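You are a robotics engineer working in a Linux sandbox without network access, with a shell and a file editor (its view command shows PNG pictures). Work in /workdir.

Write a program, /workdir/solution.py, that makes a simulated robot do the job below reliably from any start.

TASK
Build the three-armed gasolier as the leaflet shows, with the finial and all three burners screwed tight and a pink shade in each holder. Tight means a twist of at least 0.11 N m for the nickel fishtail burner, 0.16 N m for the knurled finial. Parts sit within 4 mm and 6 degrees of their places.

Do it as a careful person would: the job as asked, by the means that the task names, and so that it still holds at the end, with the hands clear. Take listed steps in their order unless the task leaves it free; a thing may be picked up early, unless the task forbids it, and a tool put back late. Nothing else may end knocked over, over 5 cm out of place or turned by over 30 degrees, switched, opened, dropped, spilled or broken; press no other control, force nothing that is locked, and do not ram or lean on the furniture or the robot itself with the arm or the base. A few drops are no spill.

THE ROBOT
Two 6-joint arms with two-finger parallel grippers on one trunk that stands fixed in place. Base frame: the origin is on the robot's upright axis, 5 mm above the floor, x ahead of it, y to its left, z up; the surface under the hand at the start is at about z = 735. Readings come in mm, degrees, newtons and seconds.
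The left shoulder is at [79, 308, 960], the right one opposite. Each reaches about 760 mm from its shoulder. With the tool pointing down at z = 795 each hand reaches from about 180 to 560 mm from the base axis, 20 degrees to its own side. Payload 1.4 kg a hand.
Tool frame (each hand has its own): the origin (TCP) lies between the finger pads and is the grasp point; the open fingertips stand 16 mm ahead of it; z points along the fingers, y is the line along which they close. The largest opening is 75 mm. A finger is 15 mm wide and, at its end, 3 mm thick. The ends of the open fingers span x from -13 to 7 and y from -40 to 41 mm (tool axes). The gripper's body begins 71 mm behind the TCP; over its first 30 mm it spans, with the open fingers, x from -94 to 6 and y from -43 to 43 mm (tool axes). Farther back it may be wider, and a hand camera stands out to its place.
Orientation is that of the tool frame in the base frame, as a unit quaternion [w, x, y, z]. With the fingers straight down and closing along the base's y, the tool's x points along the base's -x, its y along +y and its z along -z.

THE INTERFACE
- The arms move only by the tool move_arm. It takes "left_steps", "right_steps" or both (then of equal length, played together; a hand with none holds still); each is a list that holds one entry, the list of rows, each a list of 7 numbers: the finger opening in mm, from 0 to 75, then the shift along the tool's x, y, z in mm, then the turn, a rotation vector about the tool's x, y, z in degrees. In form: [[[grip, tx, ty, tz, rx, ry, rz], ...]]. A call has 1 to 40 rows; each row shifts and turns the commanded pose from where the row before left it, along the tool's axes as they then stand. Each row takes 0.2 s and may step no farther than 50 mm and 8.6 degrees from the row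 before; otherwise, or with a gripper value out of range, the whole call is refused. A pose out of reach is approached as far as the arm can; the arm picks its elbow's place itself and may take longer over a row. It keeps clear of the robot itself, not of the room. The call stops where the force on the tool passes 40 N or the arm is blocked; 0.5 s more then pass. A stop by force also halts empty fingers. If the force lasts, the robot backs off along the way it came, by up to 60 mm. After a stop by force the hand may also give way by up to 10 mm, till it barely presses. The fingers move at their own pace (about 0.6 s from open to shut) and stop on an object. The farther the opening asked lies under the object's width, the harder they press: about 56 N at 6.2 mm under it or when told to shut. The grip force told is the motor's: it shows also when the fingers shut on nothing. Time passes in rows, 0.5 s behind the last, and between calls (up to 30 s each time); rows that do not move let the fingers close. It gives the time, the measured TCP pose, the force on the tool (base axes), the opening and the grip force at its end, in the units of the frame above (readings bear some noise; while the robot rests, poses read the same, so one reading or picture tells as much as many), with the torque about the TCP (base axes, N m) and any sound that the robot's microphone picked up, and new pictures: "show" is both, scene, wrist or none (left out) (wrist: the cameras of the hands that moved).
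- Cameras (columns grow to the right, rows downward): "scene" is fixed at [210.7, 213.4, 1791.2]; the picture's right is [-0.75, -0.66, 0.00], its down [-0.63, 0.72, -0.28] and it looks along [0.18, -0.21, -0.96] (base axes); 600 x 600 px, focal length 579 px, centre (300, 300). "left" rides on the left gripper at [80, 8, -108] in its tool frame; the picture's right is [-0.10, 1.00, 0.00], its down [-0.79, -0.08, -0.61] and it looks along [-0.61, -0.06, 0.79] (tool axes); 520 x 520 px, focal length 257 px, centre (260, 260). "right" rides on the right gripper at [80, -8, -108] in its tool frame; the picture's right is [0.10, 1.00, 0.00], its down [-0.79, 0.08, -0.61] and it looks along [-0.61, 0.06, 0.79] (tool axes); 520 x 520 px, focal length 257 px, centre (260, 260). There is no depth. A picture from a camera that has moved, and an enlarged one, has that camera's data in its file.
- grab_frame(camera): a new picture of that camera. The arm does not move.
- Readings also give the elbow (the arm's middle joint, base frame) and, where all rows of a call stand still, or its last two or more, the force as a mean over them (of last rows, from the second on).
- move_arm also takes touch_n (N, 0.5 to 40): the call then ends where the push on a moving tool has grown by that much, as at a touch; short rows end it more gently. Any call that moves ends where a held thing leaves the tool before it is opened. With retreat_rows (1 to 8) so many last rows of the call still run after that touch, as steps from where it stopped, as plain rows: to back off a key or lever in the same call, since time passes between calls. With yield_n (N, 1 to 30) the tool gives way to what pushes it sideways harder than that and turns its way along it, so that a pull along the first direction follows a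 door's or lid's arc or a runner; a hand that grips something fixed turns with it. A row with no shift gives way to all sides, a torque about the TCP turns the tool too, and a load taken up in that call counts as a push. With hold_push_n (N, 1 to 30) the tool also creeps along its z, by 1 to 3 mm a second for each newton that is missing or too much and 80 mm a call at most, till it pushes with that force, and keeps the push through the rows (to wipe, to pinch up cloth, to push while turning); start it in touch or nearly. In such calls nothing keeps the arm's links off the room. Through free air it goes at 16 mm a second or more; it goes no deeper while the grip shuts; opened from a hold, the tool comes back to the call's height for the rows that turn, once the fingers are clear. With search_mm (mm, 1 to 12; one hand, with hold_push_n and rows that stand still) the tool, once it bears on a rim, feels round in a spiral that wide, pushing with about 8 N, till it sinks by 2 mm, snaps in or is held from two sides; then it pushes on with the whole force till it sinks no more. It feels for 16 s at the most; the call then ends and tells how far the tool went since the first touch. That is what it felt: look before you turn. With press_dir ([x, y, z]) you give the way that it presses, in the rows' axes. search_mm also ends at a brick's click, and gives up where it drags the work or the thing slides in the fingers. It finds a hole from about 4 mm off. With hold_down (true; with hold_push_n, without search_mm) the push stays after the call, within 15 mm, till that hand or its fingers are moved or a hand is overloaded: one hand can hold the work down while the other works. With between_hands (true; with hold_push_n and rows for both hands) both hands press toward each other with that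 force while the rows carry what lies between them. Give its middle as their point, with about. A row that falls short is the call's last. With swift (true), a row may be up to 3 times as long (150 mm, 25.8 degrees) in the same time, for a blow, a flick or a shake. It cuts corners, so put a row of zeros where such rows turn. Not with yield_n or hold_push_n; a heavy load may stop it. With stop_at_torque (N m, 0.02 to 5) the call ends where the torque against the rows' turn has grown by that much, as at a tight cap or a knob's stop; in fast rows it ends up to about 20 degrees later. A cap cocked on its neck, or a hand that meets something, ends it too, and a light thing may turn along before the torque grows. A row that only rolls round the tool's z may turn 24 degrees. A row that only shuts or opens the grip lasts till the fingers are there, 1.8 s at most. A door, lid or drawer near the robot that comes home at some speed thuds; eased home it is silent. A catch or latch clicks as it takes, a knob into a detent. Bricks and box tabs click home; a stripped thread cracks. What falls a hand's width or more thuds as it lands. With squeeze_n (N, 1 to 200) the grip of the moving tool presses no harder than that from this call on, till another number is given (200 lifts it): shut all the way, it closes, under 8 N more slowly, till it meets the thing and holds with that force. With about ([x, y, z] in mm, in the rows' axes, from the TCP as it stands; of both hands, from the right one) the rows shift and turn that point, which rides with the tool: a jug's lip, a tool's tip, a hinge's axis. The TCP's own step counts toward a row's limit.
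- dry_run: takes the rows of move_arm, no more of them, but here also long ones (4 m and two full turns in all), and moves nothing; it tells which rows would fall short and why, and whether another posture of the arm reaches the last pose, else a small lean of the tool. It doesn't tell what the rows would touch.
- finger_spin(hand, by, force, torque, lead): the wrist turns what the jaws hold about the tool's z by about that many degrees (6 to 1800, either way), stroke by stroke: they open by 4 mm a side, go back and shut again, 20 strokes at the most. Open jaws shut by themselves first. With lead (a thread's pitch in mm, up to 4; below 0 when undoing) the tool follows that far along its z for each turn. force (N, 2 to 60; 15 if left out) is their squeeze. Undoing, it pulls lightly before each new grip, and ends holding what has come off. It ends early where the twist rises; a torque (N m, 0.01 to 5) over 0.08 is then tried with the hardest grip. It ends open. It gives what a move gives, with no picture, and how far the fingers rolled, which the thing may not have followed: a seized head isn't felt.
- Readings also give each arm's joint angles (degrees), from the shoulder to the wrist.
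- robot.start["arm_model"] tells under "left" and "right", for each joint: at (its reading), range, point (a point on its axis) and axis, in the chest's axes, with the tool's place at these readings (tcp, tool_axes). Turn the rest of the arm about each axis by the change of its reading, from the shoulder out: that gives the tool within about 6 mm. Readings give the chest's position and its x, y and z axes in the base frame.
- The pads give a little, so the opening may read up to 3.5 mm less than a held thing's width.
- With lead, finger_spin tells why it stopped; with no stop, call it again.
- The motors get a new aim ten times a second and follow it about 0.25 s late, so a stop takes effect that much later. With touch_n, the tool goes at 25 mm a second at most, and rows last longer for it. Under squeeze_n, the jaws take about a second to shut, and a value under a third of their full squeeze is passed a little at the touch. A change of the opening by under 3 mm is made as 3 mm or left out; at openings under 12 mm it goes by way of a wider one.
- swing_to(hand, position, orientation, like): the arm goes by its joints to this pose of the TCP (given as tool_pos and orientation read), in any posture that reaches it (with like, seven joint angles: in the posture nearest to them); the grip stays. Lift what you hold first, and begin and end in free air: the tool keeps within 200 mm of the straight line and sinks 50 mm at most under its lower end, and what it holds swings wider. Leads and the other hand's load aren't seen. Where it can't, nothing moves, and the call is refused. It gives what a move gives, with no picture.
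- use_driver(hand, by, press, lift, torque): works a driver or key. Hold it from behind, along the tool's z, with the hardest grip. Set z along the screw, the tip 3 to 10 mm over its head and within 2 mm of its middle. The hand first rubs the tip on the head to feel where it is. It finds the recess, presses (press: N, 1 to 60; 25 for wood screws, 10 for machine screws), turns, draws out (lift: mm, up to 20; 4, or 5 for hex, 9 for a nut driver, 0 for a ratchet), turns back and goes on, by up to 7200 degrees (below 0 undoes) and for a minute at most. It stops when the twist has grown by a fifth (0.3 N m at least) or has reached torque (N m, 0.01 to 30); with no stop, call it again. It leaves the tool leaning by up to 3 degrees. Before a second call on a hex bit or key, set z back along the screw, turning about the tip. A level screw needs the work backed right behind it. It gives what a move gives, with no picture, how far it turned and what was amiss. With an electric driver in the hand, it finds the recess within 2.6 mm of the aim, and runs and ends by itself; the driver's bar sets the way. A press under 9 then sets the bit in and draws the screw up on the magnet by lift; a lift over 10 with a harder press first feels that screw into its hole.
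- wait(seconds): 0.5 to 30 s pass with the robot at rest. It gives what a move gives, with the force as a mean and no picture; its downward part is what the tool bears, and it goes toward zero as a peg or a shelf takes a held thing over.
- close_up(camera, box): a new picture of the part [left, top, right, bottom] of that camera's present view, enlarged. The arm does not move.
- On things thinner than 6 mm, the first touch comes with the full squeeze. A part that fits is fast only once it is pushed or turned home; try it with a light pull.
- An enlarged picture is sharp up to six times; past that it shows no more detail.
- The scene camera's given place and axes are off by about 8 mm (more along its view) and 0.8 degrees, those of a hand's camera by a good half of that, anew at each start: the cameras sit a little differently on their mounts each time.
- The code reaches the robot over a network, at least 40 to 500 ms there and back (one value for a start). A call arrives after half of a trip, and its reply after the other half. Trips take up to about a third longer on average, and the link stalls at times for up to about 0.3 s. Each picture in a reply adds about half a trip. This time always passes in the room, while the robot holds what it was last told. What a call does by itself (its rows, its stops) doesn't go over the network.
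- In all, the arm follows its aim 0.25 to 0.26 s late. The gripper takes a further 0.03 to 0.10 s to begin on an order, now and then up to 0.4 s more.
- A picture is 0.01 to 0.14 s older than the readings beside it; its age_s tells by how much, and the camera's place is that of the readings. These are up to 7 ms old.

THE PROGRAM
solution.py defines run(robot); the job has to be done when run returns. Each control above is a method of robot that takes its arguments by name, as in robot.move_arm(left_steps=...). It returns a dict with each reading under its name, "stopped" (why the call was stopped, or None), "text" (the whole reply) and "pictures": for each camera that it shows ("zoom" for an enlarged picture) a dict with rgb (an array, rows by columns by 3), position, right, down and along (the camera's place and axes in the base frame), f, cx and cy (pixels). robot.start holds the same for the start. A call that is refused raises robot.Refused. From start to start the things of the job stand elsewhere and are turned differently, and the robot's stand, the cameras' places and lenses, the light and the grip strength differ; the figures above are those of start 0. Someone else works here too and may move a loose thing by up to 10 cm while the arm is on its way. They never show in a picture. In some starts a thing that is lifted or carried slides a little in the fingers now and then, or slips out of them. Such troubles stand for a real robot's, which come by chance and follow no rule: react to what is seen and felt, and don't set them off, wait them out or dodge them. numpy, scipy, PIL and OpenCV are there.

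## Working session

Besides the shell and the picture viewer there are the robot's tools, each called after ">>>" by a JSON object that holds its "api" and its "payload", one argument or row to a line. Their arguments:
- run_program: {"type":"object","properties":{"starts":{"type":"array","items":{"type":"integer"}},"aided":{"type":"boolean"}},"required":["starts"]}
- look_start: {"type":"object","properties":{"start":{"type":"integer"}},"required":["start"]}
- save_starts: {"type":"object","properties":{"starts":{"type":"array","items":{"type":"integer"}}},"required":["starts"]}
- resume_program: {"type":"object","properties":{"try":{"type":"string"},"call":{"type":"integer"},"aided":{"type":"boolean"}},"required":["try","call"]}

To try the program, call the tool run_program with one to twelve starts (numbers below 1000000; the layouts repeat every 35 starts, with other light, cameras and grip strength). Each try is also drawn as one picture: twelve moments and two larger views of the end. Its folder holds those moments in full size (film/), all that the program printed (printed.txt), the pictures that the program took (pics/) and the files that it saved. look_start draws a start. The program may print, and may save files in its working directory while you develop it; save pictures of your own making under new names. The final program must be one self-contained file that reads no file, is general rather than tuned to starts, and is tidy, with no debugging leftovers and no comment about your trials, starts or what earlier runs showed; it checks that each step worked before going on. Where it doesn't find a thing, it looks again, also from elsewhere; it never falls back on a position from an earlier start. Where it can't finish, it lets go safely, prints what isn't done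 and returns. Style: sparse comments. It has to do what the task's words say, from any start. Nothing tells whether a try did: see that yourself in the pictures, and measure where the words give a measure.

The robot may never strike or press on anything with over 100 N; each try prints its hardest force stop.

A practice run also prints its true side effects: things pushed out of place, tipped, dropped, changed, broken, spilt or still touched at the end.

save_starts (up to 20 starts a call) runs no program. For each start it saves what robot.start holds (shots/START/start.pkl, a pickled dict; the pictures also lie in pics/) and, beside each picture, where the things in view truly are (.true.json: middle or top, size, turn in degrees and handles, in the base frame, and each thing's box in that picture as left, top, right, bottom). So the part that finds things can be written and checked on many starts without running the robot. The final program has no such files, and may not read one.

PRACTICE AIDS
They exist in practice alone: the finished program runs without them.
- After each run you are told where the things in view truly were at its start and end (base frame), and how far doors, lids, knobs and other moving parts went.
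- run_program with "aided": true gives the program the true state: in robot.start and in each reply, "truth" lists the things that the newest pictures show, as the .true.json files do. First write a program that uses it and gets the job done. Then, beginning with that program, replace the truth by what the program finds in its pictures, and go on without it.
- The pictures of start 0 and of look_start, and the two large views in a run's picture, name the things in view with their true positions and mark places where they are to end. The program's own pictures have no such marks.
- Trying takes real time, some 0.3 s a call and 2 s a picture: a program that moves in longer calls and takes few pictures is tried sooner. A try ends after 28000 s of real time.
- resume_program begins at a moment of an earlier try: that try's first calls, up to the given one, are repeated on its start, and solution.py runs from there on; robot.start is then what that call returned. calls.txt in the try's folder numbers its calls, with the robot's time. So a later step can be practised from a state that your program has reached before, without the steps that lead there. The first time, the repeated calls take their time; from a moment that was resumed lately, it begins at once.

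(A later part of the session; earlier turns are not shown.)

```bash
cd /workdir && tail -3 tmp/train_b.txt && ps aux | grep train.py | head -3 && ls -la solution.py && wc -l src/*.py
```

```text
4000 707 [20.294  0.451  0.646  0.536  0.459  0.559  0.577  0.515] [14.173  0.382  0.592  0.516  0.533  0.58   0.635  0.528]
6000 1434 [19.363  0.438  0.633  0.52   0.441  0.546  0.551  0.512] [13.743  0.393  0.601  0.495  0.46   0.56   0.583  0.515]
8000 2282 [18.615  0.43   0.624  0.505  0.427  0.533  0.533  0.506] [13.55   0.374  0.583  0.491  0.481  0.544  0.56   0.504]
agent     9478  0.0  0.0   4324  2684 ?        S    09:00   0:00 grep train.py
-rw-r--r-- 1 agent agent 284194 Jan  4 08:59 solution.py
   117 src/dev.py
    55 src/dev0.py
    25 src/e1.py
     9 src/e10.py
    25 src/e11.py
    11 src/e12.py
    13 src/e13.py
     9 src/e2.py
    16 src/e3.py
    57 src/e4.py
    29 src/e5.py
    28 src/e6.py
    12 src/e7.py
    21 src/e8.py
    24 src/e9.py
     7 src/full.py
    20 src/head.py
   103 src/kin.py
   347 src/motion.py
   122 src/parts.py
    46 src/parts0.py
   273 src/plan.py
   178 src/shapes.py
   278 src/skills.py
   251 src/task.py
   144 src/vision.py
  1277 src/weights.py
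   673 src/world.py
  4170 total
```

```bash
cd /workdir && cat src/skills.py src/task.py
```

```text
# ---- Handling the parts.

SQUEEZE = {'stand': 200, 'arm': 200, 'cover': 200, 'finial': 200, 'holder': 40, 'burner': 200, 'shade': 30}
STAND_WEIGHT, PRESS = 11.0, 5.5
PECKS = [(r * np.cos(2.2 * i), r * np.sin(2.2 * i)) for i, r in enumerate((0, 0, 0, 1.3, 1.3, 1.3, 0, 2, 2.3, 2.6, 3, 3))]
LEAD, TIGHT = {'finial': 1.0, 'burner': 1.25}, {'finial': 0.16, 'burner': 0.11}


def present_grasp(part):
    T = inv(part.local)
    if part.kind in ROUND:
        T = pose(rot([0, 0, np.degrees(np.arctan2(T[0, 1], T[1, 1]))])) @ T
    return part.grasp._replace(T=T)


def screwed(seat, T, degrees):
    return seat.T @ pose(rot([0, 0, -degrees]), -degrees / 360 * LEAD[seat.kind] * UP) @ inv(seat.T) @ T


class Fitter(Rig):
    def tool_for(self, part, T):
        return part.nearest(T) @ inv(part.local)

    def check_on(self, hand, thing, *more):
        """Looks whether a thing is still where it was, and at what lies round it."""
        before, was = self.world.looks, thing.T
        self.look(hand.name, thing.place, 330)
        self.inspect([thing, *more])
        if thing.parent and thing.missed <= before:
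            return miss(thing, was)[0] < 15
        if thing.seen <= before or thing not in self.world.things:
            thing.missed, thing.belief = self.world.looks, thing.belief - 0.8
            raise Trouble('the %s is not where it was' % thing.kind)
        across, above, turned = miss(thing, was)
        return np.hypot(across, above) < 15 and turned < 12

    def reach_for(self, hand, part, T, width, way=UP):
        """Brings the open fingers to either side of a part."""
        world, local = self.world, inv(part.T) @ T
        self.make_way(hand, T)
        self.travel(hand, raised(T, HOVER, way), width)
        if not self.check_on(hand, part):
            raise Trouble('the %s has moved' % part.kind)
        if clearance(world, hand, np.array([raised(part.T @ local, z, way) for z in (0, 15)]), width, alone=True).min() < -1.5:
            raise Trouble('no room to grip the %s' % part.kind)
        self.glide(hand, raised(part.T @ local, 0.7 * HOVER, way), rows=6)
        for shake in (0.6, 0.65, 0.65):
            self.glide(hand, part.T @ local, shake, speed=4, rows=7)
            self.inspect([part], [hand.name])
            off = np.linalg.norm((part.T @ local - hand.T)[:3, 3])
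            if off > 12 or part not in world.things:
                raise Trouble('the %s has moved' % part.kind)
            if off < 1.3:
                break

    def take(self, hand, part, grasp, choice):
        world = self.world
        self.reach_for(hand, part, *choice[1:])
        self.set_grip(hand, 0, squeeze_n=SQUEEZE[part.kind])
        if not -6 < hand.width - grasp.width < 6:
            self.set_grip(hand, choice.width)
            world.loosen(part, (3, 3, 3, 8, 8, 8))
            raise Trouble('the %s was not gripped' % part.kind)
        world.attach(part, hand)
        centre = apply(part.local, grasp.centre)
        part.local, part.grasp = pose(None, (0, -centre[1], 0)) @ part.local, grasp
        world.loosen(part, (0.7, 0.5, 0.7, 1.5, 1.5, 1.5), hand.T @ pose(None, centre))

    def rise(self, hand, by=HOVER, way=UP):
        by = max((z for z in np.linspace(0, by, 9) if hand.solve(raised(hand.T, z, way))[1] > -2), default=0)
        self.glide(hand, raised(hand.T, by, way), 0.5, speed=4, rows=1, weight=0.0)

    def pick(self, part, hand, grasp, choice):
        self.take(hand, part, grasp, choice)
        self.rise(hand, way=choice.way)
        self.feel(hand, part)
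        self.inspect([part])

    def drag(self, part, hand, choice):
        """Presses the shut fingertips on a part and draws it toward the middle of the hand's reach."""
        shift = pose(None, 50 * unit(((340, 240 * SIDE[hand.name], 0) - part.place) * (1, 1, 0)))
        self.reach_for(hand, part, *choice[1:])
        T = raised(hand.T, -5)
        self.glide(hand, T, 0.6, False, 1.5, 6, -PRESS)
        self.glide(hand, shift @ T, 0.55, False, 2, 2)
        self.world.put(part, None, shift @ part.T, (9, 9, 2, 4, 4, 0))
        self.rise(hand)
        self.check_on(hand, part)

    def feel(self, hand, part):
        """Makes sure that a part is still held, and allows for its sliding."""
        if hand.width < 0.25 * part.grasp.width:
            raise Trouble('the %s has slipped out' % part.kind)
        self.world.slide(part, 0.06)

    def room_for(self, hand, part, goal, lift=HOVER, seat=None):
        """The tool's pose and opening for leaving a held part at a pose."""
        return choices(self.world, hand, part.kind, goal, [present_grasp(part)], lift - 10, not seat, ignore=[part])[0]

    def carry(self, hand, part, goal, lift=HOVER, seat=None):
        choice = self.room_for(hand, part, goal, lift, seat)
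        if np.isinf(choice.cost):
            raise Trouble('no room to leave the %s' % part.kind)
        self.make_way(hand, choice.T)
        self.travel(hand, raised(choice.T, lift))
        self.feel(hand, part)
        return choice

    def let_go(self, hand, part, width, parent=None):
        self.world.attach(part, parent)
        self.world.loosen(part, (1, 1, 1.5, 2, 2, 2))
        self.set_grip(hand, width)

    def set_down(self, hand, part, goal):
        world = self.world
        choice = self.carry(hand, part, goal)
        self.look(hand.name, goal[:3, 3], 330)
        self.inspect([part])
        corners = apply(choice.T @ part.local, part.shape.corners)
        T = raised(choice.T, world.ground(goal[None, :3, 3])[0] - corners[:, 2].min())
        if clearance(world, hand, raised(T, 3)[None], hand.width, part, alone=True)[0] < 0:
            raise Trouble('no room to leave the %s' % part.kind)
        self.glide(hand, raised(T, 10), rows=6)
        self.glide(hand, raised(T, -1.5), 0.5, False, 2, 5)
        self.set_grip(hand, hand.width + 6)
        self.let_go(hand, part, choice.width)
        self.rise(hand)
        world.put(part, None, part.nearest(goal), (4, 4, 2, 4, 4, 4))
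        part.searches, part.belief = 0, 2.0
        self.check_on(hand, part)

    def look_from_aside(self, hand, part, point):
        """Doubts how a part sits in the fingers, and brings the other camera near, across the first one's sight."""
        world, other = self.world, self.world.other(hand)
        sights = unit([point - world.cameras[h.name].place for h in self.hands])

        def cost(T):
            sight = unit(point - (T @ world.cameras[other.name].local)[:, :3, 3])
            return 2 * ((sight @ sights.T) ** 4).sum(1) + 2 * abs(sight[:, 2])

        world.slide(part, 0.5)
        with suppress(Blocked):
            self.face(other, point, 260, cost)

    def insert(self, hand, part, seat):
        """Lines a held part up over its seat and lowers it on. Gives the opening with which to leave it."""
        world, base = self.world, seat.parent
        over = lambda height, x=0, y=0: seat.T @ pose(None, (x, y, seat.depth + height))
        for _ in range(3):
            choice = self.carry(hand, part, seat.T, seat.clear + 25, seat)
            if self.check_on(hand, base, part):
                break
        if seat.clear > seat.depth:
            self.glide(hand, self.tool_for(part, raised(seat.T, seat.clear + 8)), rows=6)
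        for n, aside in enumerate(PECKS):
            for _ in range(3):
                self.glide(hand, self.tool_for(part, over(6)), rows=6, weight=0.0)
                if n in (2, 6):
                    self.look_from_aside(hand, part, over(0)[:3, 3])
                self.feel(hand, part)
                self.inspect([part, base], around=over(0)[:3, 3])
                across, _, turned = miss(part, over(6))
                log('miss', miss(part, over(0)), np.sqrt(np.diag(world.covariance(part, base))))
                if across < 3 and turned < 2:
                    break
                if np.isinf(self.room_for(hand, part, seat.T, 25, seat).cost):
                    raise Trouble('the %s has slid in the fingers' % part.kind)
            self.settle(hand, self.tool_for(part, over(3, *aside)))
            self.glide(hand, self.tool_for(part, over(-2, *aside)), 0.55, False, 1.2, 1)
            self.glide(hand, self.tool_for(part, over(-2, *aside)), 0.75, False, 10, 12, -PRESS)
            world.jolt(0.3)
            log('peck', miss(part, over(0)), self.reply[hand.name + '_wrist_force'])
            if miss(part, over(0))[1] < -2.5:
                break
        else:
            raise Trouble('the %s does not go on' % part.kind)
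        depth = 7 if part.kind in SCREWED else seat.depth + 2.5
        self.glide(hand, self.tool_for(part, over(-depth)), 0.6, False, 2.5, 8, 0.0)
        log('home', miss(part, seat.T), self.reply[hand.name + '_wrist_force'])
        return choice.width

    def roll(self, hand, seat, start, degrees, shake=0.55, weight=0.0):
        """Turns the tool clockwise round a screw, following its thread."""
        T = np.array([screwed(seat, start, a) for a in np.linspace(0, degrees, int(abs(degrees) / (8 - 2 * shake)) + 2)])
        size = np.r_[np.full(len(T) - 1, shake), 0] * (-1.0) ** np.arange(len(T))
        self.play(hand, hand.solve(T)[0] + np.outer(size, SHAKE), weight)

    def regrip(self, hand, seat, grasp, squeeze):
        """Opens, rolls back and grips the screwed part again. Gives the tool's pose and the stroke's length."""
        world, part, before = self.world, seat.part, self.world.looks
        if hand.grip == 0:
            self.set_grip(hand, grasp.width + 12)
        world.loosen(part, (0.1, 0.1, 0.4, 0.3, 0.3, 0))
        world.jolt(0.5)
        for camera in (hand.name, world.other(hand).name, 'scene'):
            if part.seen <= before:
                self.inspect([part, seat.parent], [camera], part.place)
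        across, above, turned = miss(part, seat.T)
        log('stroke', miss(part, seat.T), part.seen > before, truth_of(part.kind, part.place))
        if across > 3 or turned > 10 or above > seat.depth + 1:
            raise Trouble('the %s is not on its thread' % part.kind)
        T, degrees = swing(world, hand, seat, raised(grasp.T, max(above, 0)))
        if degrees < 30:
            raise Trouble('no room to turn the %s' % part.kind)
        back = (rotvec(T[:3, :3] @ hand.T[:3, :3].T)[2] + 60) % 360 - 60
        self.roll(hand, seat, screwed(seat, raised(T, 1), back), -back, 0.3)
        self.glide(hand, T, 0.7, rows=6)
        self.set_grip(hand, 0, squeeze_n=squeeze)
        if abs(hand.width - grasp.width) > 3.5:
            raise Trouble('the %s was not gripped' % part.kind)
        return T, degrees

    def run_down(self, hand, seat, grasp):
        """Turns a part down its thread with a grip that slips before it can turn the stand."""
        part, heights = seat.part, []
        for stroke in range(70):
            T, degrees = self.regrip(hand, seat, grasp, 20)
            heights.append(miss(part, seat.T)[1])
            descent = degrees / 360 * LEAD[seat.kind]
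            strokes_to_the_turn = int(540 / degrees) + 1
            if heights[-1] < 0.2 or stroke > strokes_to_the_turn and heights[-1 - strokes_to_the_turn] < heights[-1] + 0.5:
                break
            try:
                self.roll(hand, seat, T, degrees, weight=-2.5 * (stroke == 0))
            except Slip:
                break
            finally:
                log('rolled', degrees, self.reply[hand.name + '_wrist_force'], self.reply[hand.name + '_wrist_torque'])
            if hand.weight:
                self.glide(hand, screwed(seat, T, degrees), 0.55, False, rows=4, weight=0.0)
            part.local = part.local @ pose(None, -min(descent, heights[-1]) * UP)
        if heights[-1] > 2.5:
            raise Trouble('the %s does not run down its thread' % part.kind)

    def screw_tight(self, hand, seat, grasp):
        """Turns on by degrees, with the full grip, till the wrist feels well over the twist that is asked."""
        world, tight, twists = self.world, TIGHT[seat.kind], [0, 0]
        stand = world.one('stand')
        was = stand.T
        while len(twists) < 70:
            (T, degrees), angle = self.regrip(hand, seat, grasp, 200), 0
            with suppress(Slip):
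                while angle < degrees:
                    angle = min(angle + (11 if twists[-1] > 0.4 * tight else 18), degrees)
                    self.glide(hand, screwed(seat, T, angle), 0.6, False, 12, 6)
                    twists.append(seat.T[:3, 2] @ self.reply[hand.name + '_wrist_torque'])
                    felt = np.convolve(twists, np.ones(3) / 3, 'valid')
                    if felt[-1] > 0.6 * tight:
                        world.jolt(1)
                        self.inspect([stand], [hand.name])
                    log('twist', twists[-1].round(2), miss(stand, was), truth_of(seat.kind, seat.place))
                    if felt[-1] > tight + 0.065 or (felt > tight + 0.02).sum() > 5 or (felt.max() > tight + 0.02
                                                                                       and miss(stand, was)[2] > 4):
                        return self.set_grip(hand, hand.width + 14)
            twists.append(twists[-1])
        raise Trouble('the %s does not get tight' % seat.kind)

    def move_stand(self, site):
        world, stand = self.world, self.world.one('stand')
        T = np.array([stand.T @ turn @ g.T for g in grasps('stand') for turn in spins(15)])
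        shift = step_to(np.zeros(3), inv(stand.T) @ site)
        stops = [stand.T @ about(np.zeros(3), share * shift) @ inv(stand.T) for share in (0.5, 1)]
        costs = np.array([rate_poses(world, hand, T, [30], HOVER)[0]
                          + sum(rate_poses(world, hand, stop @ T, [30], HOVER, ignore=[stand])[0] for stop in stops)
                          for hand in self.hands])
        if np.isinf(costs.min()):
            raise Trouble('no room to grip the stand')
        hand = self.hands[costs.min(1).argmin()]
        self.take(hand, stand, grasps('stand')[0], Choice(0, T[costs.min(0).argmin()], 30))
        self.glide(hand, self.tool_for(stand, raised(stand.T, 5)), 0.6, False, 1, 8, STAND_WEIGHT)
        self.glide(hand, self.tool_for(stand, raised(site, 5)), 0.75, False, 5, 10)
        log('stand', miss(stand, site), self.reply[hand.name + '_wrist_force'], truth_of('stand', stand.place))
        self.glide(hand, self.tool_for(stand, raised(site, -1)), 0.6, False, 1, 8, 0.0)
        self.let_go(hand, stand, 30)
        self.rise(hand)
        self.check_on(hand, stand)


# ---- The job.

class Job(Fitter):
    def __init__(self, robot):
        super().__init__(robot)
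        self.seats, self.shunned, self.site, self.ready = [], [], None, False

    def ghosts(self, seats):
        """The parts of these seats, as they will stand."""
        shift = self.site @ inv(self.world.one('stand').T)
        return [Thing(seat.kind, shift @ seat.T) for seat in seats] + [Thing('stand', self.site)]

    def reserved(self):
        """Points that mark the room for the gasolier, and the stand's way to it."""
        ring, site = spins(15)[:, :3, 0], self.site[:3, 3]
        way = np.linspace(self.world.one('stand').T[:3, 3], site, 12)
        points = [apply(t.T, t.shape.skin(20)) for t in self.ghosts(self.seats)] + [site + r * ring for r in (40, 112)]
        return np.vstack(points + [point + 78 * ring for point in way])

    def seat_for(self, part):
        return next((s for s in self.seats if s.kind == part.kind and not s.part), None)

    def plan(self, part, seat=None, keep_off=()):
        """The next move of a part toward a seat; without one, to a free spot."""
        seat, aside = seat or self.seat_for(part), not seat
        return seat and next_step(self.world, part, seat, np.vstack([self.reserved(), *keep_off]), self.shunned, aside)

    def tries(self, part):
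        return sum(tried is part for _, tried, _ in self.shunned)

    def in_the_way(self, part):
        """Whether a part lies on the stand's way, or would be hard to take once the gasolier has grown."""
        world, stand = self.world, self.world.one('stand')
        apart = cdist(apply(part.T, part.shape.skin(10))[:, :2], np.linspace(stand.place, self.site[:3, 3], 20)[:, :2])
        if apart.min() < 88 and miss(stand, self.site)[[0, 2]].max() > 10:
            return True
        if part.kind == 'arm' or apart[:, -1].min() > 320:
            return False
        later = copy(world)
        last = max(i for i, seat in enumerate(self.seats) if seat.kind == part.kind)
        later.things = world.all(*FIXTURES) + [part] + self.ghosts(self.seats[:last])
        seat = Seat(part.kind, None, self.ghosts(self.seats)[last].T, self.seats[last].depth)
        return apart[:, -1].min() < 122 or not next_step(later, part, seat, self.reserved(), [])

    def unblock(self, part):
        """Moves the neighbour that most hinders the taking of a part. Tells whether there was one."""
        def ways(without):
            return sum(np.isfinite(choice.cost) for hand in self.hands
                       for choice in choices(self.world, hand, part.kind, part.T, ignore=without))

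        near = {t for t in self.world.loose() if t is not part and np.linalg.norm(t.place - part.place) < 220}
        all_together = ways(near) - ways([])
        gains = {t: ways([t]) - ways(near - {t}) + all_together for t in near}
        for other in sorted(near, key=gains.get, reverse=True):
            step = gains[other] > 0 and self.plan(other, None, [part.place + 120 * spins(15)[:, :3, 0], [part.place, other.place]])
            if step:
                self.move(other, step)
                return True
        return False

    def fetch(self, part):
        """Brings a part from where it is hard to take to an easier place. Tells whether a way was found."""
        ways = [grasps(part.kind), presses(part)][::-1 if self.tries(part) % 3 == 2 else 1]
        for hand, grasp, choice in filter(None, (awkward_grasp(self.world, part, among) for among in ways)):
            self.shunned.append((None, part, None))
            if grasp.width:
                self.pick(part, hand, grasp, choice)
                self.put_aside(hand, part)
            else:
                self.drag(part, hand, choice)
            return True
        return False

    def advance(self, part, seat=None):
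        """Moves a part toward a seat, or aside, or else makes room round it. Tells whether any of these could be done."""
        step, tries = self.plan(part, seat), self.tries(part)
        if (not step or tries > 2) and self.unblock(part) or (not step or tries % 5 == 4) and self.fetch(part):
            return True
        if step:
            self.move(part, step, seat)
        return bool(step)

    def prepare(self):
        """Stands the stand within easy reach, with room round it."""
        world, stand = self.world, self.world.one('stand')
        if self.site is None:
            self.site = stand.T if any(seat.part for seat in self.seats) else stand_site(world, self.seats)
        for part in sorted(world.loose(), key=lambda part: -part.place[2]):
            if self.seat_for(part) and self.tries(part) < 5 and self.in_the_way(part) and self.advance(part):
                return
        if miss(stand, self.site)[[0, 2]].max() > 14 and self.tries(stand) < 3:
            self.shunned.append((None, stand, None))
            self.move_stand(stand.nearest(self.site))
        self.site, self.ready = stand.T, True

    def move(self, part, step, seat=None):
        hand = step.hand
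        self.shunned.append((hand, part, step.grasp))
        self.pick(part, hand, step.grasp, choices(self.world, hand, part.kind, part.T, [step.grasp])[0])
        if not step.last:
            return self.set_down(hand, part, step.goal)
        width = self.insert(hand, part, seat)
        self.let_go(hand, part, width, seat.parent)
        self.mount(seat, part)
        self.rise(hand)
        seat.done = self.verify(seat) and seat.kind not in SCREWED

    def mount(self, seat, part):
        """Notes which part is on a seat, or that none is. Further seats ride on it."""
        for other in self.seats:
            if other.parent is (seat.part or seat):
                other.parent = part or seat
        seat.part, seat.done = part, False

    def tighten(self, seat):
        hand, grasp, T = screw_grasp(self.world, seat)
        self.reach_for(hand, seat.part, T, grasp.width + 12)
        try:
            self.run_down(hand, seat, grasp)
            self.screw_tight(hand, seat, grasp)
        finally:
            self.world.jolt(2)
        self.rise(hand)
        seat.done = self.verify(seat)

    def verify(self, seat):
        """Looks whether a seat's part sits as it should. One that does not counts as loose again."""
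        part, before = seat.part, self.world.looks
        self.inspect([part, seat.parent], around=part.place)
        for hand in sorted(self.hands, key=lambda h: np.linalg.norm(h.place - part.place)):
            if part.seen <= before or (abs(miss(part, seat.T)) > (2, 8 if seat.kind in SCREWED else 2, 4)).any():
                with suppress(Trouble):
                    self.face(hand, part.place, 220)
                    self.inspect([part, seat.parent], around=part.place)
        across, above, turned = miss(part, seat.T)
        log('SEATED', part.kind, miss(part, seat.T), part.seen > before, truth_of(part.kind, part.place))
        there = part.seen > min(before, part.missed) and across < 3
        if there and abs(above) < 3 and turned < 5.5:
            return True
        if not (there and turned < 10 and part.kind in SCREWED) and not any(s.part for s in self.seats if s.parent is part):
            self.mount(seat, None)
            self.lose(part)
        return False

    def lose(self, part):
        """Lets a part count as loose, and doubtful till it is seen again."""
        self.world.attach(part, None)
        self.world.loosen(part, (2, 2, 2, 5, 5, 5))
        part.belief, part.searches, part.best_scale = 0.9, 0, 0.0

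    def work_on(self, seat):
        """Does the next thing that brings a seat nearer to being done."""
        world = self.world
        stand = world.one('stand')
        known = seat.part or any(part.belief >= 1.3 for part in world.loose(seat.kind))
        if not known or stand.missed > stand.seen or seat.tries % 6 == 0:
            self.take_stock()
        if self.ready and miss(stand, self.site)[0] > 20:
            self.site, self.ready = None, False
        if not self.ready:
            seat.tries -= 0.75
            return self.prepare()
        if seat.part:
            if seat.kind not in SCREWED or seat.part.seen < world.looks - 3 or miss(seat.part, seat.T)[0] > 2:
                seat.done = self.verify(seat) and seat.kind not in SCREWED
            return seat.part and seat.kind in SCREWED and self.tighten(seat)
        parts = sorted(world.loose(seat.kind), key=lambda part: np.linalg.norm(part.place - seat.place)
                       - 200 * part.belief + 300 * (self.tries(part) // 4))
        if not any(self.advance(part, seat) for part in parts):
            raise Trouble('no %s can be %s' % (seat.kind, 'reached' if parts else 'found'))

    def put_aside(self, hand, part):
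        up = part.T[2, :3] if part.kind == 'arm' else levelled(part.T)[2, :3]
        turns = sorted(rest_turns(part.kind), key=lambda R: np.linalg.norm(R[2] - up) - 0.9 * R[2, 2])
        for R in turns + [tool_rotation(0) @ part.local[:3, :3]]:
            for spot in free_spots(self.world, part, self.reserved()):
                goals = [resting(part.kind, turn[:3, :3] @ R, spot) for turn in spins(45)]
                costs = [self.room_for(hand, part, goal).cost for goal in goals]
                if np.isfinite(min(costs)):
                    return self.set_down(hand, part, goals[np.argmin(costs)])
        raise Trouble('no place to put the %s down' % part.kind)

    def free_hand(self, hand):
        """Leaves what a hand still holds on the table, and takes the hand clear."""
        world, part = self.world, self.world.held(hand)
        if part:
            self.set_grip(hand, 0)
            if part.kind != 'stand' and hand.width > 2:
                self.rise(hand, 30)
                self.inspect([part])
                return self.put_aside(hand, part)
            self.lose(part)
            world.hints.append((part.kind, np.r_[part.place[:2], world.level + 15]))
        if hand.grip == 0:
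            self.set_grip(hand, hand.width + 12)
        if clearance(world, hand, hand.T[None], hand.width)[0] < 12:
            self.rise(hand)
        if part:
            self.look(hand.name)

    def recover(self):
        for hand in self.hands:
            for _ in range(4):
                with suppress(Trouble):
                    self.free_hand(hand)
                    break

    def review(self):
        for hand in self.hands:
            self.park(hand)
        for seat in self.seats:
            if seat.kind in ('finial', 'shade'):
                seat.done = self.verify(seat)

    def build(self):
        self.wake()
        for hand in self.hands:
            self.aim_afresh(hand)
        self.take_stock()
        if not self.world.one('stand'):
            raise Trouble('the stand is not to be seen')
        self.seats = seats_of(self.world.one('stand'))
        while not all(seat.done for seat in self.seats):
            seat = next(seat for seat in self.seats if not seat.done)
            seat.tries += 1
            if seat.tries > 14:
                raise Trouble('the %s could not be fitted' % seat.kind)
            save(self, 's%d.pkl' % _D['n'])
            try:
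                self.work_on(seat)
                self.shunned *= not seat.done
                if all(seat.done for seat in self.seats):
                    self.review()
            except Trouble as trouble:
                print('Trying again: %s.' % trouble)
                self.recover()


def run(robot):
    job = Job(robot)
    try:
        job.build()
        print('The gasolier is built.')
    except Trouble as trouble:
        print('Giving up: %s. Not done: %s.' % (trouble, ', '.join(s.kind for s in job.seats if not s.done) or 'everything'))
        for hand in job.hands if job.seats else ():
            with suppress(Trouble):
                job.free_hand(hand)
                job.park(hand)
```

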